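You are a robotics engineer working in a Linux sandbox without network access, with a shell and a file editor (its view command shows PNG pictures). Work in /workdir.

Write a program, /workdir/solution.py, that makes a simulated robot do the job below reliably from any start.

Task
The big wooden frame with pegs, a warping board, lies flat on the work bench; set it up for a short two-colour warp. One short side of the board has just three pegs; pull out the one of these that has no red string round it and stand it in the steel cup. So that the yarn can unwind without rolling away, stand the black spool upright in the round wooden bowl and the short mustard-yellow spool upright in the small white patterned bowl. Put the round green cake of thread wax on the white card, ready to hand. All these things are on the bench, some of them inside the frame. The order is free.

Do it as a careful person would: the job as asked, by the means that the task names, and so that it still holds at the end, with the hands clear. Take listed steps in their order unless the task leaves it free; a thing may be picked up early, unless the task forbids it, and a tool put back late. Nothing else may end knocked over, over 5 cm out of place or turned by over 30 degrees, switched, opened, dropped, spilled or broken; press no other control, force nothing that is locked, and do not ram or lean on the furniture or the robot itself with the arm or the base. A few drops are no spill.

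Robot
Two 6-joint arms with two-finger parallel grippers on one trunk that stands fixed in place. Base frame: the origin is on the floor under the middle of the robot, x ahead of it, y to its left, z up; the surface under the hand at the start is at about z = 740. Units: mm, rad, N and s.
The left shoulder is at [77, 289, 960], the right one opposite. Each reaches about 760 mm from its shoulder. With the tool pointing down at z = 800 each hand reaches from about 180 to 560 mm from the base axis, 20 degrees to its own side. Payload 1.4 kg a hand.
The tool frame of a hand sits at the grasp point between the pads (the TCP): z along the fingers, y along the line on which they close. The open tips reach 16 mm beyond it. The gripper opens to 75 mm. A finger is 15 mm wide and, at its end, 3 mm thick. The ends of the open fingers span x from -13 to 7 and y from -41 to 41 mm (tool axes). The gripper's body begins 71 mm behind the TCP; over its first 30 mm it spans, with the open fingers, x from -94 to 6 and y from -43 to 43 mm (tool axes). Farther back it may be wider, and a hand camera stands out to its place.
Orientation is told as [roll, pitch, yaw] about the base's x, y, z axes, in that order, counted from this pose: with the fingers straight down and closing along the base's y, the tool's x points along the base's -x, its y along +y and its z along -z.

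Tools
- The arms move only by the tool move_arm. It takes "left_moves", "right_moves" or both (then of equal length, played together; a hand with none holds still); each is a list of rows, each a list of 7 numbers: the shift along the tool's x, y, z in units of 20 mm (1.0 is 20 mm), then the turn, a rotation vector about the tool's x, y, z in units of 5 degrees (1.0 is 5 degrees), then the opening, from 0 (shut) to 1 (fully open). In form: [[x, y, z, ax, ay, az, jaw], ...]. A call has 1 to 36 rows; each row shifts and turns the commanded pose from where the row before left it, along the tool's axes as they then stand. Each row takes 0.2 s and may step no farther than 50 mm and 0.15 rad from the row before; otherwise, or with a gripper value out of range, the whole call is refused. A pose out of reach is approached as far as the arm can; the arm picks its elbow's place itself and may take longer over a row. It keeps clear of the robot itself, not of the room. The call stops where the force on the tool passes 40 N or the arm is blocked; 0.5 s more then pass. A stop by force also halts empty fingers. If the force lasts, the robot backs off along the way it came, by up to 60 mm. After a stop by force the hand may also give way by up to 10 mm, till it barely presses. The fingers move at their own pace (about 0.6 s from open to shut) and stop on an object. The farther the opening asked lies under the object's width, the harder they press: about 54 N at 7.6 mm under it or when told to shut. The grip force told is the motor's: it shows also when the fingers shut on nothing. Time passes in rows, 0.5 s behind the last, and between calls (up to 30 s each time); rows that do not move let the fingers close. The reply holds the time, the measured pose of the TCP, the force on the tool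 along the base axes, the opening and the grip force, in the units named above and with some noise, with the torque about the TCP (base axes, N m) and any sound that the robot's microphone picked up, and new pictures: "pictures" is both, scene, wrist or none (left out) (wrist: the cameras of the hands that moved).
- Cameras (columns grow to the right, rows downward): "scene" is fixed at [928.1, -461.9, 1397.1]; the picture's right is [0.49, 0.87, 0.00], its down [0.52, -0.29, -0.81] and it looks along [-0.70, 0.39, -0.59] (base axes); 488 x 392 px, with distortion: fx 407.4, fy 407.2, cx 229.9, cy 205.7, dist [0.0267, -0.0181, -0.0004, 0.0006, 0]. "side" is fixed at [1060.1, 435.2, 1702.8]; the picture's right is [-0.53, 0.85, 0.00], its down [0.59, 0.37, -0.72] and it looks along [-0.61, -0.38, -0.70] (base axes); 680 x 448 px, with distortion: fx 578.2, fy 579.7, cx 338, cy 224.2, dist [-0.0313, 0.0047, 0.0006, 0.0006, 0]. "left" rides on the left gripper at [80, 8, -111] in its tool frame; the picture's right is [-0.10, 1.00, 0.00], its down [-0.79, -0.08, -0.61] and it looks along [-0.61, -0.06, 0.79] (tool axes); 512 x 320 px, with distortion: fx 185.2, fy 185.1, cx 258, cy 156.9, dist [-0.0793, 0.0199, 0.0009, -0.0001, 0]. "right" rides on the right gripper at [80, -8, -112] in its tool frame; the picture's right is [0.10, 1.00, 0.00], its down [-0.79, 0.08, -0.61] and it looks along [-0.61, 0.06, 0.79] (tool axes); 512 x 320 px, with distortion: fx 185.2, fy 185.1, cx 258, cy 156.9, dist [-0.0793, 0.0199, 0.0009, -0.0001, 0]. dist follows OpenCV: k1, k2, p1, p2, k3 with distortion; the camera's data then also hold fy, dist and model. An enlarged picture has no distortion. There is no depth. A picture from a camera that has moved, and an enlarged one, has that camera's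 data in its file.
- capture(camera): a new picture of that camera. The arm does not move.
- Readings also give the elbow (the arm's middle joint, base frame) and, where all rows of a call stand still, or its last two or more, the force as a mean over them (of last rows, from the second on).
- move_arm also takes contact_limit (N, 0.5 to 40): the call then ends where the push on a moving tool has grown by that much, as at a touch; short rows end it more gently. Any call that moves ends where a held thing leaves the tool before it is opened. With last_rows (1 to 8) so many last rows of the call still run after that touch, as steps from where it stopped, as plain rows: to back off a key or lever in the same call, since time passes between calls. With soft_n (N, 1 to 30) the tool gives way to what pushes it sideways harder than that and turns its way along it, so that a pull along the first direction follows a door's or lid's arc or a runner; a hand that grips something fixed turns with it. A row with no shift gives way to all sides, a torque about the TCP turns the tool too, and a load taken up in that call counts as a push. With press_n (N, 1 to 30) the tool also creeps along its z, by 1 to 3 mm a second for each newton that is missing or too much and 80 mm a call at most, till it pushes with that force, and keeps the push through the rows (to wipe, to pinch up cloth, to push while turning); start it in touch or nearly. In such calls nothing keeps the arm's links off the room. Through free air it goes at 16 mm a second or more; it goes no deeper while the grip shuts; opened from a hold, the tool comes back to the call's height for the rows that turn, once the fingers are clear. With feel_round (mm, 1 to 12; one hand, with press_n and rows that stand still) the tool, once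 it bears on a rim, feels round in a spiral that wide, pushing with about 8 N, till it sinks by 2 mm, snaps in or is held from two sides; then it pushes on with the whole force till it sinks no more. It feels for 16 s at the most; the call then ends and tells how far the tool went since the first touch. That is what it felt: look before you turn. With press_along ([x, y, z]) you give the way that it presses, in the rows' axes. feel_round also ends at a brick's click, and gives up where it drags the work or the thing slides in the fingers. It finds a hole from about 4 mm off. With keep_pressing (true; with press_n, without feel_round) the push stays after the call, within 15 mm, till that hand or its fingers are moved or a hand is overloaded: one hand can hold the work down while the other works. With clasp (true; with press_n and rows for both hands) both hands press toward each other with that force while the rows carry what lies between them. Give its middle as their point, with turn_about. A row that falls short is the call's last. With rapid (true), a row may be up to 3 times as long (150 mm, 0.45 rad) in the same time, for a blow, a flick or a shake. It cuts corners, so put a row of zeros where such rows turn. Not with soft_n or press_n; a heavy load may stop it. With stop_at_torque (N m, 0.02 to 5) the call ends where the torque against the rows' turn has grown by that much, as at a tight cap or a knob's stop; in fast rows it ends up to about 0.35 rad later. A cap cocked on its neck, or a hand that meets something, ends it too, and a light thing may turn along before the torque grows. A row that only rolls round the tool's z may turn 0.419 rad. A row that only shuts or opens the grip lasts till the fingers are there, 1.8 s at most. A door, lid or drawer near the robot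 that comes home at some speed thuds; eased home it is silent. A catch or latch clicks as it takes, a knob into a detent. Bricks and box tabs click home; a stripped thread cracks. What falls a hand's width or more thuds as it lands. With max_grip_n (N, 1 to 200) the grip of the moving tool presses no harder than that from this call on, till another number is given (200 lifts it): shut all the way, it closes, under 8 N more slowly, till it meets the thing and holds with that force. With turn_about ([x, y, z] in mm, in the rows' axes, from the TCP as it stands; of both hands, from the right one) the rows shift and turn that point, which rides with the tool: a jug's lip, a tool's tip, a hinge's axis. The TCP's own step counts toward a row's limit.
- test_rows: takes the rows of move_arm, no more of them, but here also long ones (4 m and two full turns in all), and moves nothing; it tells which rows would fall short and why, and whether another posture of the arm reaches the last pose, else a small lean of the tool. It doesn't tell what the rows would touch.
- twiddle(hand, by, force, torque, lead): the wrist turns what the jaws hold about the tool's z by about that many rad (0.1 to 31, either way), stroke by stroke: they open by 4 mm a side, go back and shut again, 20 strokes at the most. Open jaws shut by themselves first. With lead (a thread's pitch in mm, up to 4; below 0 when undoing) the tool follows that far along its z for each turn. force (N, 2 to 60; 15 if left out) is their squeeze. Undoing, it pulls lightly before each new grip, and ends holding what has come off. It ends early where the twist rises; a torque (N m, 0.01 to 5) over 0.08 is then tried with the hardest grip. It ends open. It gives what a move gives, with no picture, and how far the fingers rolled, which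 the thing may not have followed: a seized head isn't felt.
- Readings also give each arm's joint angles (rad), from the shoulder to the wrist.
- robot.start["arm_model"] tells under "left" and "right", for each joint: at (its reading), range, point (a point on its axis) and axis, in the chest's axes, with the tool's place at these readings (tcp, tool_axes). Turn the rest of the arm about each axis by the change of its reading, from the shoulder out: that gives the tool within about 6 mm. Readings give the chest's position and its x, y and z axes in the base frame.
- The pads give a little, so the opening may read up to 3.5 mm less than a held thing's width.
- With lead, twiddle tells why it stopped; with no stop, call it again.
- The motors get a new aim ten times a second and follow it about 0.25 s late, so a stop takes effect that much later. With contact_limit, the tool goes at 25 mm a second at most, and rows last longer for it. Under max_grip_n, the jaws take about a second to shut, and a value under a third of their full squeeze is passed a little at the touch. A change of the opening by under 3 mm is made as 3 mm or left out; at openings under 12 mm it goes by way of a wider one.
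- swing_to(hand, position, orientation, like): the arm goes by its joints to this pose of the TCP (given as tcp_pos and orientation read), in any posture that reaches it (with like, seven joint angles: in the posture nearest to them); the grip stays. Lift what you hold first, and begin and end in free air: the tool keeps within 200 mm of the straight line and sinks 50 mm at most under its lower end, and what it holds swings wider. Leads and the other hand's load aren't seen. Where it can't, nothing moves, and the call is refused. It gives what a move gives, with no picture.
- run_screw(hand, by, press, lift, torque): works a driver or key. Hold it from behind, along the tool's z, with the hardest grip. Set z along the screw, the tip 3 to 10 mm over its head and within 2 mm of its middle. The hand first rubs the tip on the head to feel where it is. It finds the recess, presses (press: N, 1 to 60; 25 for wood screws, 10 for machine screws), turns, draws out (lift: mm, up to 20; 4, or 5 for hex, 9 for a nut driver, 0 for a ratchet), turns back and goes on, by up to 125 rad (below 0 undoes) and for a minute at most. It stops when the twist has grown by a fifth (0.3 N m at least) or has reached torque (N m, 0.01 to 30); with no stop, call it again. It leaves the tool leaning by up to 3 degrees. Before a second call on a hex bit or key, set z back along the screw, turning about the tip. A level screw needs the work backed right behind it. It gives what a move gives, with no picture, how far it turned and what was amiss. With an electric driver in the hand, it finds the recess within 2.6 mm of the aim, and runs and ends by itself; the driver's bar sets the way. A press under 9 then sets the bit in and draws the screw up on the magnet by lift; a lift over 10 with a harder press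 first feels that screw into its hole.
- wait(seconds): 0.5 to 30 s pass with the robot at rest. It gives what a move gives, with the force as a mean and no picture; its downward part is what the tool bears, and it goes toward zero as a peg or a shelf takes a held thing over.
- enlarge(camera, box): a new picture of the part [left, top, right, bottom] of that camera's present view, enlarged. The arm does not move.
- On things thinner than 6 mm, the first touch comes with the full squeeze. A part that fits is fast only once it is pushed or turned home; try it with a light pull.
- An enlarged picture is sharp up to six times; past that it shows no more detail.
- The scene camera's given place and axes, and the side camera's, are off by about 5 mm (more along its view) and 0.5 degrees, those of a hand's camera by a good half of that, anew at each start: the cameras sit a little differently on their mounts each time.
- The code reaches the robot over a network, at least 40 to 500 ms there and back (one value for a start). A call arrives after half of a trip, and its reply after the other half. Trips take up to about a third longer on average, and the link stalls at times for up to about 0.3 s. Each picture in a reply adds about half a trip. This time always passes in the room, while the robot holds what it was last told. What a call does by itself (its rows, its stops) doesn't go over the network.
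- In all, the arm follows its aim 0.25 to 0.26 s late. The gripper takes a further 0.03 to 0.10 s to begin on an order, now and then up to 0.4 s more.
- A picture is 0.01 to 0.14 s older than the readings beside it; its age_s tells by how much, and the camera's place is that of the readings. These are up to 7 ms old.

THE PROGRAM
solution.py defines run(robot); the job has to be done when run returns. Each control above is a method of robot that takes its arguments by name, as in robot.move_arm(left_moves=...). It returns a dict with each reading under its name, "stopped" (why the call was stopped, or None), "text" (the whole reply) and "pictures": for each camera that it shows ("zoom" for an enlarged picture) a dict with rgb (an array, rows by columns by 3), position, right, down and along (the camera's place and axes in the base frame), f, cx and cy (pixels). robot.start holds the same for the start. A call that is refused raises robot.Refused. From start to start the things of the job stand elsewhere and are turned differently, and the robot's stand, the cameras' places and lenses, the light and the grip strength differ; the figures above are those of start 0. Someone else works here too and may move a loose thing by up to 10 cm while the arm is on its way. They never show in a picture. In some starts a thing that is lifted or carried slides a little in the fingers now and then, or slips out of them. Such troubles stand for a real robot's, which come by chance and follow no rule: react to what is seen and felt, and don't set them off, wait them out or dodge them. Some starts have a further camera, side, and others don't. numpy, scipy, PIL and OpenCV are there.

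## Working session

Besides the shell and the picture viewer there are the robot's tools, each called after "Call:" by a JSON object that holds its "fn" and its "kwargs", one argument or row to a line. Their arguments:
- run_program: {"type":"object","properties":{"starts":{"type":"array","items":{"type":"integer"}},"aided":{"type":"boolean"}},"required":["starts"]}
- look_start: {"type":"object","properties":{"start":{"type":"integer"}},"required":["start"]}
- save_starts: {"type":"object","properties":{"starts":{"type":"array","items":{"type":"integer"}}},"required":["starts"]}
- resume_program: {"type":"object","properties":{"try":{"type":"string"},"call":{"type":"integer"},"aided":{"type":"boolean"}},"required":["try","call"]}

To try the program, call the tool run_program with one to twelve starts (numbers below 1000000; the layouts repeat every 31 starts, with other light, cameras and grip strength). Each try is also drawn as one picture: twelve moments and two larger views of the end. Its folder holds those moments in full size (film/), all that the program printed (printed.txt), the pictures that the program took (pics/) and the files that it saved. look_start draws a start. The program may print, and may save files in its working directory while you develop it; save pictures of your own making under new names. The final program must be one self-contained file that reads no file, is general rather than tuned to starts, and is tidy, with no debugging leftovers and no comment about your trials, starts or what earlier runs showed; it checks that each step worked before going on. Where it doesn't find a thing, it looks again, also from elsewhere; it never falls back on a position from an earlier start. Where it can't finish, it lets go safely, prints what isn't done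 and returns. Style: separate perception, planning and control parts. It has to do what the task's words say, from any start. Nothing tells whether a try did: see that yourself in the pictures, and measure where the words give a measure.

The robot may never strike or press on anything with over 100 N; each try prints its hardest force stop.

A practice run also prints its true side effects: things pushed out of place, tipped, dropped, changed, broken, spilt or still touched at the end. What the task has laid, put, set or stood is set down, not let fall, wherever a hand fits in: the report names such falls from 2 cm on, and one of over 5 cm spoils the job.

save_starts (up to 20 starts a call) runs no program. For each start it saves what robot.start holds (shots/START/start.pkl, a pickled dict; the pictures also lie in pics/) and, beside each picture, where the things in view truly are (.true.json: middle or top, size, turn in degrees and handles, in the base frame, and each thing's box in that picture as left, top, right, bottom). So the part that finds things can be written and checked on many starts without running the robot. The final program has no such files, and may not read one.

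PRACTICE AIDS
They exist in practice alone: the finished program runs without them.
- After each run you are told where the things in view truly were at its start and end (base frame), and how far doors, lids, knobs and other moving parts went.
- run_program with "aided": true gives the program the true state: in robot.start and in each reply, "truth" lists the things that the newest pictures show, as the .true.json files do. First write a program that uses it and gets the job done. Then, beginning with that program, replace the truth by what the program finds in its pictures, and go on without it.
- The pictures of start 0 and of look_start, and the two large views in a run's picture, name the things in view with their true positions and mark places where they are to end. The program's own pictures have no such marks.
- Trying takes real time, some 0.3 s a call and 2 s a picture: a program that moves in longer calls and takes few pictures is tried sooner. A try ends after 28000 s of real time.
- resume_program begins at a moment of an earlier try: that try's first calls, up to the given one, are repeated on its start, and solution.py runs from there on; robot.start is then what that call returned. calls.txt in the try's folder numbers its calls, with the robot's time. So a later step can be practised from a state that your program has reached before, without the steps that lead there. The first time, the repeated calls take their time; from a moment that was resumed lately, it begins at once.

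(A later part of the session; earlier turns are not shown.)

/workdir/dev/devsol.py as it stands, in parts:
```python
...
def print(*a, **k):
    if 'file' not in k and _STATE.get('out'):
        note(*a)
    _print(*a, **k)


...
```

```bash
cd /workdir; for s in 24 29; do echo == $s; sed -n '1,/transfer (.black/p' runs/021_start$s/trace.txt | grep -vE "\] look (left|right)  " | cut -c1-150 | tail -n +4 | head -28; done; echo == 30; sed -n '1,/transfer (.wax/p' runs/021_start30/trace.txt | cut -c1-150
```

```text
== 24
[0 0s] look scene,right,left,side  cpu 5.0  sight bla,car,cup,mus,wax,whi,woo | 
[6 0s] redness [[0.04, 0.12], [0.04, 1.27], [1.24, 1.24]]
[6 0s] ==== transfer ('wax',)
[8 21s] travel right [ 250. -410.  985.] h0 t0 off [ 1.4 -3.8  0.7]
[9 24s] travel left [482.9  15.  885. ] h-22 t19 off [-2.4 -0.2  4.5]
[14 31s] settle [497.6   8.2 800.6] h-22 t20 off [-0.6  1.3 -4.7] [0.3 0.4 0.1] lag [-0.3 -0.9 -3.7]
[17 31s] look left,scene,side  cpu 1.5  sight bla,car,cup,mus,peg,wax,whi,woo | 
[17 31s] Setback: the wax is not where it was.
[23 37s] look left,right,scene,side  cpu 1.1  sight bla,car,cup,mus,peg,wax,whi,woo | 
[23 37s] ==== transfer ('wax',)
[25 50s] travel left [440.1  43.3 885. ] h-59 t9 off [ 1.3  0.7 -6.3]
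[28 50s] look left,scene,side  cpu 0.6  sight bla,car,cup,mus,peg,wax,whi,woo | 
[30 55s] settle [444.5  36.9 802.9] h-59 t9 off [-2.7 -0.8  0.7] [-0.   0.2 -0.2] lag [0.8 0.3 4.4]
[35 58s] look left,scene,side  cpu 0.6  sight bla,car,cup,mus,peg,wax,whi,woo | 
[39 64s] lowered touch  off [ 0.9 -0.5  2.1] [-0.2 -0.3 -0.2] lag [ 2.1 -4.   7.9]
[41 68s] closed 37.4
[43 75s] travel left [437.3   2.5 870. ] h-37 t21 off [-1.5  1.2 -7.8]
[46 80s] settle [476.9 -28.1 798.7] h-37 t21 off [-0.4 -0.8  1.2] [-0.  -0.3 -0. ] lag [-1.2 -1.3  4. ]
[53 87s] lowered touch [480.9 -31.8 743.1] off [-1.   0.1 29.4] [ 0.2  0.3 -0.1] lag [-3.1 -0.7 12.4]
[55 91s] Setback: the card calls for a new grasp.
[61 95s] look left,right,scene,side  cpu 0.9  sight bla,car,cup,mus,peg,wax,whi,woo | 
[61 95s] ==== transfer ('wax',)
[63 101s] travel left [451.9 -11.2 885. ] h-37 t19 off [-0.5  0.5 -7.1]
[66 106s] settle [464.2 -21.3 800.6] h-37 t20 off [-1.3 -0.1 -2.5] [ 0.1  0.3 -0.1] lag [-0.6 -1.9  5.8]
[73 113s] lowered   off [ 2.7 -1.1 -1. ] [-0.3 -0.6 -0.1] lag [ 3.7 -3.2  5.9]
[75 116s] closed 36.1
[77 122s] travel left [565.7 109.9 870. ] h-44 t31 off [-3.5 -1.7 -8.5]
[80 122s] load support 0.94 hold [ 6.7 -1.5 16.9] tilt 8.1 open 36.1 wax [0.9 0.7 1. ] tilt 8/9
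== 29
[0 0s] look scene,right,left,side  cpu 5.0  sight bla,car,cup,mus,wax,whi,woo | 
[6 0s] redness [[0.05, 0.07], [1.18, 1.15], [1.2, 0.08]]
[6 0s] ==== transfer ('wax',)
[8 23s] travel right [ 250. -410.  985.] h0 t0 off [ 2.6 -1.7 -0.7]
[9 29s] travel left [465.8  31.6 885. ] h-97 t19 off [-1.1 -0.3  3.1]
[12 34s] settle [464.6  15.6 800.6] h-97 t20 off [ 0.6 -2.1  0.5] [-0.3 -0.1 -0.4] lag [ 4.8 -0.3  7.5]
[15 34s] look left,scene,side  cpu 1.5  sight bla,car,cup,mus,peg,wax,whi,woo | black [-5.5  0.5 -0. ] tilt 0/0
[15 34s] Setback: the wax is not where it was.
[21 42s] look left,right,scene,side  cpu 1.1  sight bla,car,cup,mus,peg,wax,whi,woo | black [-4.6 -0.  -0. ] tilt 0/0
[21 42s] ==== transfer ('wax',)
[23 51s] travel left [462.6  61.6 885. ] h-75 t4 off [-0.1 -1.9  4.9]
[25 55s] settle [463.9  57.5 803.4] h-75 t4 off [ 1.9 -0.7  2.3] [-0.2 -0.5  0. ] lag [ 1.8 -2.6  7.4]
[31 62s] lowered   off [ 0.5  0.9 -0.4] [-0.  -0.  -0.1] lag [ 2.7 -1.   5. ]
[33 66s] closed 37.4
[35 76s] travel left [380.7   5.6 870. ] h-45 t10 off [ 0.8  1.3 -5.9]
[38 82s] settle [416.  -29.9 795.8] h-45 t10 off [-0.  -1.1  0. ] [ 0.1 -0.3  0.1] lag [-0.5  1.7  3. ]
[47 93s] lowered touch [419.4 -32.9 741.3] off [ 1.3 -0.8 29.5] [-0.1 -0.2  0. ] lag [ 5.2 -4.  12.9]
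[49 98s] Setback: the card calls for a new grasp.
[55 102s] look left,right,scene,side  cpu 0.9  sight bla,car,cup,mus,peg,wax,whi,woo | 
[55 102s] ==== transfer ('wax',)
[57 112s] travel left [396.3  -9.5 885. ] h-45 t20 off [-1.2 -0.9 -4. ]
[60 117s] settle [407.6 -20.9 800.6] h-45 t20 off [-0.5  0.2 -1.6] [-0.2  0.1 -0. ] lag [-0.9 -1.9  4.6]
[67 125s] lowered   off [-2.   1.3 -2.1] [0.3 0.2 0.1] lag [ 0.9 -0.1  4.1]
[69 130s] closed 37.4
[71 136s] travel left [513.2 107.4 870. ] h-44 t19 off [-1.5  0.1  3.2]
[74 136s] load support 0.98 hold [ 1.6  0.2 18.4] tilt 2.4 open 37.4 wax [-1.7  0.5  2.2] tilt 2/1
[75 141s] settle [548.7  71.8 793. ] h-44 t21 off [ 0.7  2.2 -0. ] [ 0.4  0.3 -0.5] lag [-0.8  2.3  3.2]
[78 141s] look left,scene,side  cpu 0.5  sight bla,car,cup,mus,peg,whi,woo | 
== 30
[0 0s] look scene,side  cpu 3.1  sight bla,car,cup,mus,wax,whi,woo | 
[0 0s] look scene,right,left,side  cpu 1.9  sight bla,car,cup,mus,wax,whi,woo | 
[0 0s] pegs True [2.1 8.5 1.  1.2 9.2 9.1 2.2]
[0 0s] look scene,right,left,side  cpu 5.2  sight bla,car,cup,mus,wax,whi,woo | 
[5 0s] redness [[0.04, 0.06], [1.32, 1.22], [0.24]]
[6 19s] travel left [250. 400. 985.] h0 t0 off [-2.  -1.5 -1.6]
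[7 23s] travel right [ 519.6 -147.7  935.7] h51 t29 off [ 0.1 -3.1  3.3]
[10 23s] look right,scene,side  cpu 1.5  sight bla,car,cup,mus,wax,whi,woo | 
[10 23s] pegs True [3.2 9.  1.1 1.  9.2 9.  1.5]
[18 23s] redness [[0.09, None, 0.06], [1.23, 1.32, 1.23], [None, 0.28]]
[19 32s] travel right [ 250. -410.  985.] h0 t0 off [3.5 2.1 0.6]
[20 36s] travel left [506.8 -27.9 921.6] h-51 t39 off [0.1 3.4 2.4]
[23 36s] look left,scene,side  cpu 0.7  sight bla,car,cup,mus,wax,whi,woo | 
[23 36s] pegs True [1.4 8.9 1.2 0.6 9.3 9.  1.4]
[31 36s] redness [[0.03, 0.04, None], [1.12, 1.33, 1.22], [None, 0.26]]
[32 45s] travel left [250. 400. 985.] h0 t0 off [-0.7 -1.5 -2.1]
[33 48s] travel right [ 381.6 -146.8  934.2] h51 t30 off [-2.7 -3.5 -1.5]
[36 48s] look right,scene,side  cpu 0.7  sight bla,car,cup,mus,wax,whi,woo | 
[36 48s] pegs True [1.8 9.1 0.9 0.9 8.6 8.7 1.1]
[44 48s] redness [[0.07, 0.04, 0.05], [1.1, 1.31, 1.2], [1.06, 0.27]]
[44 48s] ==== transfer ('wax',)
```

```bash
cd /workdir; python - <<'P'
import glob,pickle,os
n=[];k=0
for f in sorted(glob.glob('shots/*/start.pkl')):
    k+=1
    if not glob.glob(os.path.dirname(f)+'/pics/*side.png'): n.append(f.split('/')[1])
print(k,n)
print([r for r in sorted(os.listdir('runs')) if glob.glob('runs/'+r+'/pics/000_*') and not glob.glob('runs/'+r+'/pics/*side.png')])
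P
ls shots/200 shots/200/pics
```

```text
71 []
[]
shots/200:
pics
start.pkl

shots/200/pics:
000_left.json
000_left.png
000_left.true.json
000_right.json
000_right.png
000_right.true.json
000_scene.json
000_scene.png
000_scene.true.json
000_side.json
000_side.png
000_side.true.json
```

```bash
cd /workdir; ls; ls dev; wc -l parts/*.py; cat dev/build.sh; cat dev/traces.py
```

```text
dev
parts
pics
runs
shots
solution.py
start0
viz
armfit.py
board.npy
board.py
build.sh
calib.py
col.py
colstat.py
conv.py
core.py
data.py
devsol.py
ed.py
ends2.pkl
exp_id.py
exp_pull.py
hooks.py
kin.py
lg.py
mk_ends.py
old_control.py
ortho.py
ov.py
poses.pkl
prog.py
res.sh
rp.py
sheet.py
t_e.py
t_e2.py
t_e3.py
t_e4.py
t_err.py
t_flip.py
t_fric.py
t_fric2.py
t_h.py
t_k.py
t_link.py
t_mc.py
t_one.py
t_pegcup.py
t_plan.py
t_prof.py
t_r.py
t_r2.py
t_reg.py
t_survey.py
t_two.py
t_vp.py
t_x.py
t_y.py
t_z.py
tools.py
traces.py
traces_short.txt
wr.py
  127 parts/0_head.py
  327 parts/1_models.py
  266 parts/2_view.py
  430 parts/3_world.py
  204 parts/4_plan.py
  403 parts/5_control.py
 1757 total
cat /workdir/parts/[0-9]_*.py > /workdir/dev/prog.py
if [ "$1" = final ]; then cp /workdir/dev/prog.py /workdir/solution.py
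else python - <<'P'
h=open('/workdir/dev/hooks.py').read().replace("exec(open('/workdir/dev/traces.py').read())",open('/workdir/dev/traces.py').read())
open('/workdir/dev/devsol.py','w').write(open('/workdir/dev/prog.py').read()+h)
P
[ "$1" = dev ] && cp /workdir/dev/devsol.py /workdir/solution.py
fi
true
def _after_update(w, r, dt, views):
    note('look', ','.join(v.camera for v in views), 'UNUSED' if len(r) < len(views) else '', 'cpu %.1f' % dt, 'MISSING %s' % [n for n in w.sought if n not in w.things] if len(w.things) < len(w.sought) else '', 'sight', ','.join(n[:3] for n in sorted(w.in_sight)), '|', _errors(w))
_wrap(World, 'update', _after_update)
_wrap(World, 'fit_load', lambda w, r, dt, hand, views: note('load support %.2f' % r, 'hold', hand.hold[:3, 3], 'tilt %.1f' % np.degrees(angle_from_up(hand.load.axis)), 'open', hand.opening, _errors(w, hand.load.name)))
_wrap(Arm, 'settle', lambda a, r, dt, pose, *x, **k: note('settle', _desc(pose), 'off', twist_between(pose, a.hand.pose)[3:], np.degrees(twist_between(pose, a.hand.pose)[:3]), 'lag', twist_between(a.command, a.hand.reading)[3:]))
_wrap(Arm, 'travel', lambda a, r, dt, way: note('travel', a.hand.side, _desc(way[-1]), 'off', twist_between(way[-1], a.hand.pose)[3:]))
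_wrap(Arm, 'close', lambda a, r, dt, *x: note('closed', a.hand.opening))
_wrap(Arm, 'work_loose', lambda a, r, dt, *x: note('pulled'), lambda a: note('pull'))
_wrap(Arm, 'lower', lambda a, r, dt, pose: note('lowered', 'touch' if r else '', a.hand.load.foot if a.hand.load else '', 'off', twist_between(pose, a.hand.pose)[3:], np.degrees(twist_between(pose, a.hand.pose)[:3]), 'lag', twist_between(a.command, a.hand.reading)[3:]))
_wrap(World, 'follow_frame', lambda w, r, dt, *x: note('frame moved', twist_between(_STATE['frame'], w.board.pose) * [57, 57, 57, 1, 1, 1]), lambda w, *x: _STATE.update(frame=w.board.pose))
_wrap(World, 'find_pegs', lambda w, r, dt, views: note('pegs', not w.doubtful_pegs, np.array([evidence(views, Body('fixed peg', w.board.peg_pose(h)))[1] for h in range(7)]) * 10))
_wrap(World, 'single_out_idle_peg', before=lambda w, cu: note('redness', [[None if string_redness(v, p) is None else round(float(string_redness(v, p)), 2) for v in vs] for p, vs in zip(w.pegs, cu)]))
_wrap(Job, 'transfer', before=lambda j, *a: note('==== transfer', a))
_wrap(Job, 'run', after=lambda j, r, dt: _STATE.update(summary='undone %s cpu %.0f calls %d ' % (j.undone(), dt, _STATE['call']) + ' '.join('%s %s t%s' % (n[:3], (np.array(_TRUTH[n]['centre']) - _TRUTH[g]['centre'])[:2], _TRUTH[n].get('tilt')) for n, g in GOALS.items() if n in _TRUTH and g in _TRUTH)))


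LAY = ()
def _lay(job, name, rng):
    """Test only: the arm lays the thing down somewhere near, and the program forgets that."""
    w, P = job.world, job.planner
    thing = w.things[name]; was, freedom = thing.pose, thing.freedom
    grasps = P.grasps(thing); places = w.bare_places(thing)
    places = places[length((places - thing.foot) * FLAT) < (110 if name != 'peg' else 260)]
    for _ in range(40 if len(places) else 0):
        seat = Seat(frame(spin(rng.uniform(0, 6.3) * UP), places[rng.integers(len(places))]) @ lying_pose(thing.shape), 0, LYING)
        g = P.best_grasp(thing, grasps, seat)
        if g and g.cost < 6: break
    else:
        return note('LAY: no plan', name)
    arm = job.arms[g.hand.side]; hand = arm.hand
    job.pick(arm, name, g.hold)
    stance = P.place_stance(hand, thing, hand.hold, seat)
    if stance is None:
        return note('LAY: no stance', name)
    job.go(arm, stance.far); job.eyes.look(hand.side); arm.settle(stance.near, 3); job.eyes.look(hand.side)
    arm.step(shifted(stance.final, HOVER * UP)); job.set_down(arm, stance, seat); job.rise(arm)
    job.eyes.look(hand.side); job.eyes.close_ups([hand.side], thing.middle, 75)
    job.park(arm); job.eyes.look(*w.cameras); job.eyes.close_ups(w.cameras, thing.middle, 75)
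    note('LAID', name, 'axis', seat.pose[:3, 2] * 10, 'at', seat.pose[:3, 3], _TRUTH.get(name))
    _STATE.setdefault('laid', []).append((name, _STATE['call'], seat.pose))
    _pickle.dump(_STATE['laid'], open('laid.pkl', 'wb'))
    thing.pose, thing.freedom = was, freedom


def _after_pegs(job, r, dt):
    rng = np.random.default_rng(int(abs(job.robot.start['left_tcp_pos'][0]) * 10))
    if LAY and not _STATE.get('laying'):
        _STATE['laying'] = True
        for n in ('black spool', 'mustard spool'):
            job.eyes.close_ups(job.world.cameras, job.world.things[n].middle, 75)
        for n in LAY:
            job.persist(_lay, job, n, rng, attempts=1)
        if 'stop' in MODE:
            raise SystemExit('laid')
MODE = ''
_wrap(Job, 'tell_pegs_apart', _after_pegs)
_wrap(World, 'lose_load', before=lambda w, hand: note('LOST', hand.load.name, _desc(hand.pose)))
_old_tube = tube_prominence
def tube_prominence(view, spool):
    r = _old_tube(view, spool); note('tube %.2f' % r, spool.axis * 10); return r
```

```bash
cd /workdir; cat parts/0_head.py parts/1_models.py
```

```text
"""Set up a warping board: idle peg into the cup, spools into their bowls, wax onto the card.

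Perception fits shape models to the pictures; the wooden frame serves as the landmark that tells
where each camera, and so each hand, truly is.  Planning picks an arm, a grasp and a way that are
in reach and clear of everything known.  Control moves in short legs, looks after each one and
checks every step.  Units are mm, rad and N; poses are 4x4 matrices in the base frame.
"""
import contextlib
import itertools
from collections import namedtuple

import cv2
import numpy as np
from scipy.spatial import ConvexHull
from scipy.spatial.transform import Rotation

BENCH_Z = 740.0
UP = np.array([0.0, 0.0, 1.0])
FLAT = 1 - UP
SIDES = ("left", "right")
FULL_OPENING = 75.0


# ======================================================================================
# Geometry
# ======================================================================================

def length(v):
    return np.linalg.norm(v, axis=-1)


def unit(v):
    return v / np.maximum(length(v), 1e-9)[..., None]


def dot(a, b):
    return np.sum(a * b, axis=-1)


def spin(vector):
    return Rotation.from_rotvec(vector).as_matrix()


def frame(rotation=np.eye(3), origin=(0, 0, 0)):
    pose = np.eye(4)
    pose[:3, :3], pose[:3, 3] = rotation, origin
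    return pose


def inverse(pose):
    return frame(pose[:3, :3].T, -pose[:3, :3].T @ pose[:3, 3])


def to_world(pose, points):
    """Points given in the pose's axes, in the base frame; a stack of poses gives a stack of results."""
    origin = pose[:3, 3] if pose.ndim == 2 else pose[..., None, :3, 3]
    return np.asarray(points) @ np.swapaxes(pose[..., :3, :3], -1, -2) + origin


def to_local(pose, points):
    return (np.asarray(points) - pose[:3, 3]) @ pose[:3, :3]


def shifted(pose, shift):
    return frame(pose[:3, :3], pose[:3, 3] + shift)


def twisted(pose, twist, pivot=None):
    """The pose turned by twist[:3] about the pivot (its own origin by default), shifted by twist[3:].

    Stacks of poses or of twists give a stack.
    """
    pivot = pose[..., :3, 3] if pivot is None else pivot
    move = np.zeros(twist.shape[:-1] + (4, 4)) + np.eye(4)
    move[..., :3, :3] = spin(twist[..., :3].reshape(-1, 3)).reshape(twist.shape[:-1] + (3, 3))
    move[..., :3, 3] = pivot - dot(move[..., :3, :3], pivot[..., None, :]) + twist[..., 3:]
    return move @ pose


def twist_between(start, end):
    turn = Rotation.from_matrix(end[:3, :3] @ start[:3, :3].T).as_rotvec()
    return np.concatenate([turn, end[:3, 3] - start[:3, 3]])


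def between(start, end, shares):
    """The poses at these shares of the straight way from start to end."""
    return twisted(start, np.outer(shares, twist_between(start, end)))


def sampled(way, count):
    """That many poses on each leg of the way."""
    return np.vstack([between(a, b, np.linspace(0, 1, count)) for a, b in zip(way, way[1:])])


def tool_axes(roll, pitch, yaw):
    return Rotation.from_euler("xyz", [roll, pitch, yaw]).as_matrix() @ np.diag([-1.0, 1.0, -1.0])


def angle_from_up(direction):
    return np.arccos(np.clip(direction[2], -1, 1))


def grid(*axes):
    return np.stack(np.meshgrid(*axes, indexing="ij"), -1).reshape(-1, len(axes)).astype(float)


def ring(radius, height, count=24):
    angles = np.arange(count) * 2 * np.pi / count
    return np.column_stack([radius * np.cos(angles), radius * np.sin(angles), np.full(count, height)])


def slack(turn, shift, axes=np.eye(3)):
    """Standard deviations of a pose about and along these axes, as the factor of a covariance."""
    return np.kron(np.eye(2), axes) * np.concatenate([np.broadcast_to(turn, 3), np.broadcast_to(shift, 3)])


def across(direction):
    """Two unit vectors square to the direction(s) and to each other."""
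    first = unit(np.cross(direction, [0.31, 0.95, 0.04]))
    return first, np.cross(direction, first)


def box_distance(beyond):
    """Signed distance from a box, given how far the point lies beyond it along each axis."""
    return length(np.maximum(beyond, 0)) + np.minimum(beyond.max(-1), 0)


# ======================================================================================
# Models of the things and of the robot
# ======================================================================================

# Mean and spread of (log R/G, log B/G, log G), counted from the colour of the bench top.
COLOURS = {
    "bench": ((0, 0, -0.1), (0.06, 0.09, 0.40)),
    "beech": ((0.27, -0.25, -0.40), (0.07, 0.17, 0.50)),
    "hole": ((0.08, 0.10, -1.70), (0.25, 0.30, 0.50)),
    "mustard": ((0.11, -0.68, -0.75), (0.07, 0.18, 0.45)),
    "black": ((-0.15, 0.34, -2.10), (0.13, 0.15, 0.50)),
    "green": ((-0.43, -0.18, -0.25), (0.09, 0.13, 0.50)),
    "white": ((-0.17, 0.30, 0.25), (0.06, 0.08, 0.45)),
    "paper": ((-0.19, 0.30, 0.40), (0.05, 0.06, 0.35)),
    "walnut": ((0.18, -0.05, -1.05), (0.07, 0.14, 0.25)),
    "steel": ((-0.04, -0.02, -0.65), (0.06, 0.09, 0.35)),
}

Outline = namedtuple("Outline", "colour points tangents outward")


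def silhouette(colour, vertices, eye, count=64):
    """Evenly spaced points on the outline of a convex solid as it is seen from the eye."""
    middle = vertices.mean(0)
    sight = unit(middle - eye)
    rays = vertices - eye
    flat = rays @ np.column_stack(across(sight)) / np.maximum(rays @ sight, 5)[:, None]
    order = cv2.convexHull((1000 * flat).astype(np.float32), returnPoints=False).ravel()
    order = np.append(order, order[0])
    run = np.append(0, np.cumsum(length(np.diff(flat[order], axis=0))))
    at = (np.arange(count) + 0.5) * run[-1] / count
    piece = np.searchsorted(run, at) - 1
    start, end = vertices[order[piece]], vertices[order[piece + 1]]
    points = start + (end - start) * ((at - run[piece]) / np.diff(run)[piece])[:, None]
    return Outline(colour, points, unit(end - start), unit(points - middle))


class Shape:
    """A convex solid with its origin under its middle; a vessel also has a floor and a mouth."""

    def __init__(self, colour, layers, floor=None, mouth_colour=None):
        self.colour, self.floor, self.mouth_colour = colour, floor, mouth_colour
        self.vertices = layers.reshape(-1, 3)
        self.height = self.vertices[:, 2].max()
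        self.radius = length(self.vertices[:, :2]).max()
        self.tall = self.height > 2 * self.radius
        self.mouth = layers[-1] * [0.945, 0.945, 1]
        self.pieces = [layers[:, ::3].reshape(-1, 3)] if len(layers) > 1 else []
        if floor:
            self.pieces = [np.roll(layers, -i, axis=1)[:, :4:3].reshape(-1, 3) for i in range(0, 36, 3)]


def turned(*profile):
    """The rings of a solid of revolution, from (radius, height) pairs."""
    return np.array([ring(radius, height, 36) for radius, height in profile])


SHAPES = {
    "peg": Shape("beech", turned((7.4, 0), (7.4, 174), (6.2, 176))),
    "cup": Shape("steel", turned((30, 0), (32.3, 5), (35, 115)), floor=4, mouth_colour="black"),
    "black spool": Shape("black", turned((15.5, 0), (20.3, 6), (22.2, 18), (22.2, 96), (20.4, 106), (13, 113))),
    "mustard spool": Shape("mustard", turned((18, 0), (22.8, 5), (24.4, 15), (23.3, 60), (21.6, 70), (11, 77))),
    "wooden bowl": Shape("walnut", turned((29, 0), (45.6, 16), (54.8, 36), (59.6, 59)), floor=7),
    "white bowl": Shape("white", turned((24, 0), (37.5, 10), (45, 28), (50, 56)), floor=4),
    "wax": Shape("green", turned((16, 0), (18.6, 2), (18.5, 13), (14.5, 16))),
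    "card": Shape("paper", grid([-38, 38], [-63.5, 63.5], [0.3])[None]),
}
SHAPES["fixed peg"] = SHAPES["peg"]
TUBE_RADIUS = 11  # A spool's core tube sticks out of its top by 3 mm and is flush with its bottom.

GOALS = {"wax": "card", "black spool": "wooden bowl", "mustard spool": "white bowl", "peg": "cup"}

STANDING = slack(0, [1, 1, 0])
LYING = slack([0, 0, 0.02], [1, 1, 0])
LEANING = slack([0.015, 0.015, 0], [1, 1, 0.5])
IN_HOLE = slack(0, [0, 0, 0.1])

# A pose in which a thing may be set down, the height of the rim around it, and how the thing may move there.
Seat = namedtuple("Seat", "pose rim freedom")


def lying_pose(shape):
    """The pose in which the shape lies along the x axis with its middle over the origin."""
    return frame(spin([0, np.pi / 2, 0]), [-shape.height / 2, 0, shape.radius])


class Body:
    """A thing of known shape at an estimated pose, with the ways in which its support lets it move."""

    def __init__(self, name, pose, freedom=STANDING):
        self.name, self.pose, self.freedom, self.shape = name, pose, freedom, SHAPES[name]

    @property
    def foot(self):
        return self.pose[:3, 3]

    @property
    def axis(self):
        return self.pose[:3, 2]

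    @property
    def middle(self):
        return self.foot + self.axis * self.shape.height / 2

    pivot = middle

    @property
    def upright(self):
        """Whether it stands rather than lies."""
        return self.axis[2] > 0.7

    @property
    def floor(self):
        """The middle of the face on which something stands that is put in or on the thing."""
        return self.foot + self.axis * (self.shape.floor or self.shape.height)

    @property
    def seat(self):
        rim = self.foot[2] + self.shape.height - self.floor[2]
        return Seat(frame(origin=self.floor), rim, LEANING if self.shape.floor else STANDING)

    def end_for_end(self):
        """The same lying thing, turned the other way round."""
        return Body(self.name, twisted(self.pose, np.append(np.pi * UP, 0 * UP), self.middle), self.freedom)

    def pieces(self):
        return [to_world(self.pose, piece) for piece in self.shape.pieces]

    def outlines(self, eye):
        found = [silhouette(self.shape.colour, to_world(self.pose, self.shape.vertices), eye)]
        mouth = to_world(self.pose, self.shape.mouth)
        if self.shape.mouth_colour and unit(eye - mouth[0]) @ self.axis > 0.15:
            found.append(silhouette(self.shape.mouth_colour, mouth, eye))
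        return found

    def spheres(self):
        """Spheres (x, y, z, radius) in the thing's own axes that fill it."""
        height, radius = self.shape.height, self.shape.radius
        if not self.shape.tall:
            return np.column_stack([ring(radius - height / 2, height / 2, 6), np.full(6, height / 2)])
        return grid([0], [0], np.linspace(radius, height - radius, int(height / radius / 1.5) + 1), [radius])

    def distance(self, points):
        """Signed distance of the points from the thing, taken as a cylinder or, if a vessel, as a tube."""
        local = to_local(self.pose, points)
        half = self.shape.height / 2
        outside = length(local[..., :2]) - self.shape.radius
        if self.shape.floor:
            outside = np.maximum(outside, -4 - outside)
        return box_distance(np.stack([outside, np.abs(local[..., 2] - half) - half], -1))


# The frame, in its own axes: the origin is the first hole on top of the three-peg side, x runs
# along that side and y toward the other short side.  A rail is given by two opposite corners.
RAILS = np.array([
    [[-86, -20.2, -40], [494, 21, 0]],
    [[-86, 860, -40], [494, 901.5, 0]],
    [[-53.4, -42, -39.7], [-13.2, 923, 2]],
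    [[430.6, -42, -38.7], [470.8, 923, 2]],
])
PEG_HOLES = grid(69.0 * np.arange(7), [0.4], [0])
OTHER_HOLES = grid([-33.3], 56.4 + 173.6 * np.arange(3), [2])
HOLE_RADIUS, HOLE_DEPTH = 7.3, 31.5
FRAME_AT_REST = frame(spin([-0.0240, -0.0107, 0]), [0, 0, BENCH_Z + 65.3])


class Board:
    """The wooden frame: four rails with holes."""

    name = "frame"

    def __init__(self, pose):
        self.pose = pose

    @property
    def pivot(self):
        return self.pose[:3, 3]

    def pieces(self):
        for low, high in RAILS:
            step = np.where(high - low > 100, (high - low) / 16, 0)
            for i in range(16):
                yield to_world(self.pose, grid(*zip(low + i * step, high - (15 - i) * step)))

    def outlines(self, eye):
        eye, axes = to_local(self.pose, eye), np.eye(3)
        parts = {"beech": [], "hole": []}
        for low, high in RAILS:
            along = int(np.argmax(high - low))
            sideways, middle, half = axes[1 - along], (low + high) / 2, (high - low) / 2
            for out, up in itertools.product((sideways, -sideways), (UP, -UP)):
                corner = middle + (out + up) * (half - 0.4)
                if ((eye - corner) @ out > 0) != ((eye - corner) @ up > 0):
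                    points = corner + np.outer(np.arange(80 - half[along], half[along] - 80, 9), axes[along])
                    parts["beech"].append(np.broadcast_arrays(points, axes[along], out + up))
        spokes = ring(1, 0, 10)
        for hole in np.vstack([PEG_HOLES, OTHER_HOLES]):
            if unit(eye - hole)[2] > 0.3:
                parts["hole"].append((hole + HOLE_RADIUS * spokes - 0.5 * UP, np.cross(UP, spokes), spokes))
        merged = {colour: np.concatenate(found, axis=1) @ self.pose[:3, :3].T
                  for colour, found in parts.items() if found}
        return [Outline(colour, points + self.pivot, *rest) for colour, (points, *rest) in merged.items()]

    def probes(self, eye):
        """Points that should look like the rails (weight 1) and points just beside them (weight -1)."""
        points = []
        for low, high in RAILS:
            along = np.eye(3)[np.argmax(high - low)]
            middles = (low + high) / 2 + np.outer(np.linspace(-0.38, 0.38, 24), along * (high - low))
            beside = unit(np.cross(along, middles - to_local(self.pose, eye)))
            half_width = 20 * np.abs(beside).sum(axis=1, keepdims=True)
            points.append(np.stack([middles + k * half_width * beside for k in (-1.5, -0.6, 0.6, 1.5)], 1))
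        points = np.vstack(points).reshape(-1, 3)
        return to_world(self.pose, points), np.tile([-1, 1, 1, -1], len(points) // 4)

    def peg_pose(self, hole):
        return self.pose @ frame(origin=PEG_HOLES[hole] - HOLE_DEPTH * UP)

    def distance(self, points):
        local = to_local(self.pose, points)[..., None, :]
        return box_distance(np.maximum(RAILS[:, 0] - local, local - RAILS[:, 1])).min(-1)


def finger_vertices(opening, sign):
    """Corners of one wedge-shaped finger in the tool's axes."""
    tip = grid([-13, 7], sign * (opening / 2 + np.array([0, 3.5])), [16])
    root = grid([-94, 7], sign * (opening / 2 + np.array([0, 27])), [-71])
    return np.vstack([tip, root])


def finger_spheres(opening):
    """Spheres (x, y, z, radius) in the tool's axes that fill the fingers."""
    wedge = [(14, (-10, 4), 2), (2, (-14, 3), 3.5), (-14, (-24, -10, 2), 5.5),
             (-40, (-48, -24, -2), 9), (-66, (-84, -58, -32, -6), 13.5)]
    return np.array([(x, sign * (opening / 2 + radius), z, radius)
                     for z, xs, radius in wedge for x in xs for sign in (-1, 1)])


PALM_BOX = grid([-94, 6], [-64, 64], [-68, -135])
HAND_SPHERES = np.vstack([
    grid([-80, -44, -8], [-32, 0, 32], [-87], [16]),
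    grid([-44], [0], [-115, -150, -190], [32]), [(-100, 0, -166, 42), (-44, 0, -240, 48)],
    grid([0, 20, 40, 60], [0], [-122], [10]), [(86, 0, -119, 24)],
])
TRUNK = np.array([[-200, -430, 0], [120, 430, 950]])

Posture = namedtuple("Posture", "angles points twists")


class Linkage:
    """An arm's kinematics: a turning base, three parallel joints and a wrist with two joints."""

    ELBOW_RANGE = (0.55, 2.72)
    SOFTNESS = np.array([1, 1, 1, 2, 8, 8])

    def __init__(self, start, side):
        model = start["arm_model"][side]
        chest = frame(np.transpose(start["chest axes"]), start["chest position"])
        moving = np.diff(model["range"])[:, 0] > 0
        points = to_world(chest, np.array(model["point"])[moving])
        axes = unit(np.array(model["axis"])[moving] @ chest[:3, :3].T)
        tool = chest @ frame(Rotation.from_matrix(np.transpose(model["tool_axes"])).as_matrix(), model["tcp"])
        wrist = points[5] + axes[5] * ((points[4] - points[5]) @ axes[5])
        self.wrist = to_local(tool, wrist)
        self.base = points[0] * FLAT + points[1] * UP
        self.links = length(np.diff([self.base, *points[1:4], wrist], axis=0))
        own = self.posture(tool)
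        signs = np.sign(dot(own.twists[:, :3], axes))
        travel = np.array(model["range"])[moving]
        travel[2] = self.ELBOW_RANGE
        travel -= np.array(model["at"])[moving, None]
        self.limits = np.sort(own.angles[:, None] + signs[:, None] * travel, axis=1)

    def posture(self, poses):
        """The joints' angles and places, and the twist that each gives the tool, at a pose or a stack of them."""
        offset, upper, fore, last = self.links
        pointing, wrist = poses[..., :3, 2], poses[..., :3, :3] @ self.wrist + poses[..., :3, 3]
        radial = unit((wrist - self.base) * FLAT)
        normal = np.cross(UP, radial)
        link = unit(pointing - normal * dot(pointing, normal)[..., None])
        swivel = np.cross(link, normal)
        shoulder, knuckle = self.base + offset * radial, wrist - last * link
        span = knuckle - shoulder
        bend = np.arccos(np.clip((dot(span, span) - upper ** 2 - fore ** 2) / (2 * upper * fore), -1, 1))
        lean = (np.arctan2(dot(span, radial), span[..., 2])
                - np.arctan2(fore * np.sin(bend), upper + fore * np.cos(bend)))
        elbow = shoulder + upper * (np.sin(lean)[..., None] * radial + np.cos(lean)[..., None] * UP)
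        angles = [np.arctan2(radial[..., 1], radial[..., 0]), lean, bend,
                  np.arctan2(dot(link, radial), link[..., 2]) % (2 * np.pi) - lean - bend,
                  np.arcsin(np.clip(dot(np.cross(link, pointing), swivel), -1, 1)),
                  np.arctan2(dot(swivel, poses[..., :3, 1]), -dot(swivel, poses[..., :3, 0]))]
        points = np.stack(np.broadcast_arrays(self.base, shoulder, elbow, knuckle, wrist, wrist), -2)
        axes = np.stack(np.broadcast_arrays(UP, normal, normal, normal, swivel, pointing), -2)
        twists = np.concatenate([axes, np.cross(axes, poses[..., None, :3, 3] - points)], -1)
        return Posture(np.stack(angles, -1), points, twists)

    def between(self, start, end, shares):
        """The poses at these shares of the way from start to end on which all joints turn evenly."""
        first, poses = self.posture(start), start
        turns = self.posture(end).angles - first.angles
        for turn, twist, point in zip(turns[::-1], first.twists[::-1], first.points[::-1]):
            poses = twisted(poses, np.outer(shares, np.append(turn * twist[:3], 0 * UP)), point)
        return poses

    def stray(self, pose, direction):
        """The twist off its line that the soft arm makes for each mm that a force bends it in this direction."""
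        twists = self.posture(pose).twists
        bend = (self.SOFTNESS * (twists[:, 3:] @ direction)) @ twists
        return bend / (bend[3:] @ direction) - np.append(np.zeros(3), direction)

    def margin(self, poses):
        """How far the most strained joint is from its limit; below 0 the pose is out of reach."""
        angles = self.posture(poses).angles
        return np.minimum(angles - self.limits[:, 0], self.limits[:, 1] - angles).min(-1)

    def spheres(self, pose):
        """Spheres that fill the upper arm and the forearm."""
        joints = self.posture(pose).points
        points = np.vstack([np.linspace(joints[1], joints[2], 7), np.linspace(joints[2], joints[3], 7)])
        return np.column_stack([points, np.full(len(points), 48.0)])


def placed(poses, spheres):
    """Spheres that are given in the axes of the pose (or of each of a stack), in the base frame."""
    centres = to_world(poses, spheres[:, :3])
    return np.concatenate([centres, np.broadcast_to(spheres[:, 3:], centres.shape[:-1] + (1,))], -1)
```

```bash
cd /workdir; cat parts/2_view.py
```

```text
# ======================================================================================
# Perception: single pictures
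# ======================================================================================

Edges = namedtuple("Edges", "points offsets quality gradients")
USUAL_BENCH_TINT = np.array([0.27, -0.42, 4.7])


def camera_pose(picture):
    axes = np.column_stack([picture["right"], picture["down"], picture["along"]])
    return frame(Rotation.from_matrix(axes).as_matrix(), picture["position"])


class View:
    """A picture with its lens, the camera's estimated pose and a map of what hides what."""

    def __init__(self, picture, pose, bench_tint):
        self.pose, self.bench_tint = pose, bench_tint
        self.pivot = self.eye
        self.focal = np.array([picture["f"], picture.get("fy", picture["f"])])
        self.centre = np.array([picture["cx"], picture["cy"]]) - 0.5
        self.distortion = np.array(picture.get("dist", np.zeros(5)))
        self.rgb = cv2.GaussianBlur(np.asarray(picture["rgb"], np.float32), (0, 0), 0.7)
        self.size = np.array(self.rgb.shape[1::-1])
        red, green, blue = np.moveaxis(np.log(self.rgb + 6), -1, 0)
        self.tint = np.dstack([red - green, blue - green, green])
        self._likeness = {}
        self.map_solids([], [])

    @property
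    def eye(self):
        return self.pose[:3, 3]

    def project(self, points):
        """Pixels of the points, and whether they lie in the picture."""
        local = to_local(self.pose, points)
        flat = local[..., :2] / np.maximum(local[..., 2:], 1e-3)
        x, y = flat[..., 0], flat[..., 1]
        k1, k2, p1, p2 = self.distortion[:4]
        r2 = np.minimum(x * x + y * y, 4)
        skew = np.stack([2 * p1 * x * y + p2 * (r2 + 2 * x * x), p1 * (r2 + 2 * y * y) + 2 * p2 * x * y], -1)
        pixels = flat * (1 + r2 * (k1 + k2 * r2))[..., None] + skew * (r2 < 4)[..., None]
        pixels = pixels * self.focal + self.centre
        inside = (local[..., 2] > 15) & (r2 < 3.5) & ((pixels > 2) & (pixels < self.size - 3)).all(-1)
        return pixels, inside

    def scale(self, point):
        """Pixels per mm at the point."""
        return self.focal[0] / length(point - self.eye)

    @staticmethod
    def sample(image, pixels, method=cv2.INTER_LINEAR):
        count, width = pixels.size // 2, 1024
        places = np.zeros((count // width + 1, width, 2), np.float32)
        places.reshape(-1, 2)[:count] = np.clip(pixels.reshape(-1, 2), -9, 9999)
        values = cv2.remap(image, places, None, method, borderMode=cv2.BORDER_REPLICATE)
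        return values.reshape((-1,) + image.shape[2:])[:count].reshape(pixels.shape[:-1] + image.shape[2:])

    def rays(self, pixels):
        lens = np.diag([*self.focal, 1]) + np.outer([*self.centre, 0], UP)
        flat = cv2.undistortPoints(pixels[:, None].astype(np.float32), lens, self.distortion)[:, 0]
        return unit(np.column_stack([flat, np.ones(len(flat))])) @ self.pose[:3, :3].T

    def _covered(self, corners):
        """The pixels, as (column, row), in and just around the convex hull of the corners."""
        hull = cv2.convexHull(np.round(np.clip(corners, -3000, 3000)).astype(np.int32))
        mask = cv2.polylines(np.zeros(self.rgb.shape[:2], np.uint8), [hull], True, 1, 4)
        pixels = cv2.findNonZero(cv2.fillConvexPoly(mask, hull, 1))
        return np.zeros((0, 2), int) if pixels is None else pixels.reshape(-1, 2)

    def _draw(self, name, pixels, depths):
        """Each pixel keeps the nearest depth, whose it is, and the nearest depth of any other solid."""
        label = self.labels.setdefault(name, len(self.labels) + 1)
        near, owner, other = self.depths[pixels[:, 1], pixels[:, 0]].T
        self.depths[pixels[:, 1], pixels[:, 0]] = np.column_stack([
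            np.minimum(near, depths), np.where(depths < near, label, owner),
            np.where(owner == label, other, np.minimum(other, np.maximum(near, depths)))])

    def map_solids(self, pieces, spheres):
        """Draws convex pieces, given as (name, hull), and the arms' spheres into a map of depths."""
        self.labels, self.depths = {}, np.full(self.rgb.shape, 1e5, np.float32)
        for name, hull in pieces:
            ahead = hull.points[to_local(self.pose, hull.points)[:, 2] > 15]
            pixels = self._covered(self.project(ahead)[0]) if len(ahead) > 2 else ()
            heights = hull.equations @ np.append(self.eye, 1)
            if len(pixels) and heights.max() > 0:
                slopes = np.maximum(-self.rays(pixels) @ hull.equations[heights > 0, :3].T, 1e-3)
                depths = (heights[heights > 0] / slopes).max(1)
                self._draw(name, pixels, np.minimum(depths, length(ahead - self.eye).max()))
        for *centre, radius in spheres:
            depth = to_local(self.pose, centre)[2]
            if depth > 1.5 * radius:
                disc = self.project(centre)[0] + ring(self.focal[0] * radius / depth, 0, 12)[:, :2]
                self._draw("arms", self._covered(disc), length(centre - self.eye) - radius)

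    def visible(self, points, name=None):
        """Pixels of the points, and whether they are in sight; the named solid does not hide them."""
        pixels, inside = self.project(points)
        near, owner, other = np.moveaxis(self.sample(self.depths, pixels, cv2.INTER_NEAREST), -1, 0)
        front = np.where(owner == self.labels.get(name, 0), other, near)
        return pixels, inside & (front > length(points - self.eye) - 3)

    def balance(self):
        """Takes the bench's colour in this picture as the reference for all other colours."""
        pixels, seen = self.visible(grid(np.arange(230, 700, 6), np.arange(-520, 520, 6), [BENCH_Z]))
        tints, expected = self.sample(self.tint, pixels[seen]), self.bench_tint
        for width in (0.08, 0.06, 0.05, 0.04, 0.04):
            weights = np.exp(-0.5 * (((tints - self.bench_tint) / [width, 1.5 * width, 0.45]) ** 2).sum(1))
            self.bench_tint = (weights @ tints + 20 * expected) / (weights.sum() + 20)
        self._likeness = {}

    def likeness(self, colour):
        """For each pixel, from 0 to 1, how well it matches the named colour."""
        if colour not in self._likeness:
            mean, spread = COLOURS[colour]
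            off = (self.tint - np.float32(self.bench_tint + mean)) / np.float32(spread)
            self._likeness[colour] = 1 / (1 + (dot(off, off) / 6) ** 2)
        return self._likeness[colour]

    def edges(self, outline, name, reach):
        """Looks across the outline, up to reach pixels, for the border of the outline's colour."""
        pixels, seen = self.visible(outline.points, name)
        points, pixels = outline.points[seen], pixels[seen]
        if not len(points):
            return Edges(points, np.zeros(0), np.zeros(0), points)
        slopes = (self.project(points[:, None] + 0.1 * np.eye(3))[0] - pixels[:, None]) / 0.1
        along = unit(np.einsum("ni,nij->nj", outline.tangents[seen], slopes))
        normals = along[:, ::-1] * [1, -1]
        normals *= np.sign(np.einsum("ni,nij,nj->n", outline.outward[seen], slopes, normals))[:, None]

        steps = np.arange(-np.ceil(reach) - 3, np.ceil(reach) + 3.1, 0.5)
        strips = (pixels[:, None, None] + steps[:, None, None] * normals[:, None, None]
                  + np.array([-1, 0, 1])[:, None] * along[:, None, None])
        rgb = self.sample(self.rgb, strips).mean(2)
        like = self.sample(self.likeness(outline.colour), strips).mean(2)
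        change = (rgb[:, 5:-3] - rgb[:, 3:-5]) / ((rgb[:, 8:] + rgb[:, :-8]) / 2 + 10)
        red, green, blue = np.moveaxis(change, -1, 0)
        strength = np.sqrt(9 * (red - green) ** 2 + 4 * (blue - green) ** 2 + green ** 2)
        fitting = np.clip(like[:, :-8] - like[:, 8:], 0, 1) + 0.15 * like[:, :-8] + 0.05
        steps = steps[5:-5]
        before, peak, after = strength[:, :-2], strength[:, 1:-1], strength[:, 2:]
        quality = ((peak >= before) & (peak > after)) * np.minimum(peak / 0.15, 1) * fitting[:, 1:-1]
        best = np.arange(len(points)), np.argmax(quality * np.exp(-0.85 * (steps / reach) ** 2), 1)
        bend = np.minimum(before[best] - 2 * peak[best] + after[best], -1e-9)
        offsets = steps[best[1]] + np.clip(0.25 * (before[best] - after[best]) / bend, -0.5, 0.5)
        return Edges(points, offsets, np.minimum(quality[best], 1), np.einsum("nij,nj->ni", slopes, normals))


def refine(views, bodies, free, reaches):
    """Moves the free cameras and bodies till the bodies' outlines lie on the edges in the pictures.

    free maps a view or a body to the factor of its pose's prior covariance; the edges are sought
    within each of the reaches in turn.  Returns the covariance that is left for each free pose.
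    """
    first = {item: (item.pose, item.pivot.copy()) for item in free}
    slots = {item: slice(6 * i, 6 * i + 6) for i, item in enumerate(free)}
    state, information = np.zeros(6 * len(free)), np.eye(6 * len(free))
    for reach in reaches:
        rows, offsets, quality, noise = [], [], [], []
        for view, body in itertools.product(views, bodies):
            for outline in body.outlines(view.eye) if view in free or body in free else ():
                edges = view.edges(outline, body.name, reach)
                row = np.zeros((len(edges.offsets), len(state)))
                for item, sign in ((body, 1), (view, -1)):
                    if item in free:
                        lever = np.cross(edges.points - first[item][1], edges.gradients)
                        row[:, slots[item]] = sign * np.hstack([lever, edges.gradients]) @ free[item]
                rows.append(row)
                offsets.append(edges.offsets)
                quality.append(edges.quality)
                noise.append(np.hypot(max(0.5, reach / 3), 0.5 * length(edges.gradients)))
        rows, offsets, quality, noise = map(np.concatenate, (rows, offsets, quality, noise))
        step = np.zeros(len(state))
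        for _ in range(4):
            weights = 0.3 * quality / (noise ** 2 + (offsets - rows @ step) ** 2)
            information = rows.T @ (rows * weights[:, None]) + np.eye(len(state))
            step = np.linalg.solve(information, rows.T @ (weights * offsets) - state)
        state += step
        for item, (pose, pivot) in first.items():
            item.pose = twisted(pose, free[item] @ state[slots[item]], pivot)
    left = np.linalg.inv(information)
    return {item: free[item] @ left[slot, slot] @ free[item].T for item, slot in slots.items()}


def edge_support(view, body):
    """The share of the body's outline that is in sight, and how well the picture bears that part out."""
    outlines = body.outlines(view.eye)
    _, offsets, quality, gradients = map(np.concatenate, zip(*(view.edges(o, body.name, 3) for o in outlines)))
    close = np.abs(offsets) < np.hypot(1.2, 1.2 * length(gradients))
    share = len(quality) / sum(len(outline.points) for outline in outlines)
    return share, float(np.sum(np.minimum(2.5 * quality, 1) * close) / max(len(quality), 1))


def colour_support(view, body, shifts):
    """For the body moved by each of the shifts: the share in sight, and how much its colour stands out."""
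    shape = body.shape
    vertices = to_world(body.pose, shape.mouth if shape.mouth_colour else shape.vertices)
    middles = vertices.mean(0) + shifts
    vertices = (vertices - vertices.mean(0))[::3 if len(vertices) > 12 else 1]
    first, second = across(unit(middles - view.eye))
    spokes = ring(1, 0, 12)
    outward = spokes[:, :1] * first[:, None] + spokes[:, 1:2] * second[:, None]
    rim = vertices[np.argmax(outward.astype(np.float32) @ vertices.T.astype(np.float32), -1)]
    between_corners = (rim + np.roll(rim, 1, axis=1)) / 2
    within = np.hstack([0.75 * rim[:, ::2], 0.75 * between_corners[:, 1::2], 0.35 * rim[:, ::2]])
    around = np.hstack([rim + 9 * outward, between_corners + 9 * unit(outward + np.roll(outward, 1, axis=1))])
    means, shares = [], []
    for offsets in (within, around):
        pixels, seen = view.visible(middles[:, None] + offsets, body.name)
        like = view.sample(view.likeness(shape.mouth_colour or shape.colour), pixels)
        means.append(((like * seen).sum(1) + 0.3) / (seen.sum(1) + 1))
        shares.append(seen.mean(1))
    return np.minimum(*shares), means[0] - means[1]


def weight_of(view, point):
    """Pictures count the less the coarser they show the point."""
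    return np.minimum(1.0, view.scale(point) / 0.45) ** 2


def evidence(views, body):
    """How many full sights of the body the pictures give, and how well they bear it out, from 0 to 1."""
    sights = support = 0.0
    for view in views:
        share, edges = edge_support(view, body)
        if body.name == "peg":  # Its colour tells little against the bench or in the shade of the cup.
            colour = 1.3 * edges
        else:
            colour = colour_support(view, body, np.zeros((1, 3)))[1][0] / 0.6
        weight = weight_of(view, body.middle) * share ** 2
        sights += weight
        support += weight * (edges + np.clip(colour, 0, 1)) / 2
    return sights, support / max(sights, 1e-6)


def string_redness(view, peg):
    """How much redder than its bare wood the reddest band round the peg's lower part is; None if hidden."""
    facing = unit(np.cross(np.cross(peg.axis, view.eye - peg.middle), peg.axis))
    spokes = spin(np.outer(np.linspace(-0.8, 0.8, 9), peg.axis)) @ facing
    heights = np.arange(HOLE_DEPTH + 4, HOLE_DEPTH + 60, 0.3)
    pixels, seen = view.visible(peg.foot + heights[:, None, None] * peg.axis + 8 * spokes, peg.name)
    if seen.mean() < 0.9:
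        return None
    redness = view.sample(view.tint, pixels)[..., :2].sum(-1)
    return np.median(redness.max(0) - np.median(redness, axis=0))


def tube_prominence(view, spool):
    """How plainly the spool, seen side-on, has a tube sticking out of its top: a border runs along both its sides."""
    aside = unit(np.cross(spool.middle - view.eye, spool.axis))
    spots = grid(TUBE_RADIUS + np.array([-3.5, 3.5]), [-1, 1], spool.shape.height + np.arange(-4, 9, 0.5))
    pixels = view.project(spool.foot + spots[:, :1] * spots[:, 1:2] * aside + spots[:, 2:] * spool.axis)[0]
    on, beside = view.sample(view.tint, pixels).reshape(2, 2, -1, 3)
    return np.lib.stride_tricks.sliding_window_view(length(on - beside), 9, axis=1).min(-1).max(-1).prod() ** 0.5


def frame_contrast(view, board, moves):
    """How well the rails stand out in the picture if the frame is moved in each of these ways."""
    points, weights = board.probes(view.eye)
    like = cv2.GaussianBlur(view.likeness("beech"), (0, 0), 1.5) - 0.4
    scores = []
    for chunk in np.array_split(moves, len(moves) // 1000 + 1):
        pixels, seen = view.visible(to_world(chunk, points), board.name)
        scores.append((view.sample(like, pixels) * seen) @ weights / len(weights))
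    return np.concatenate(scores)
```

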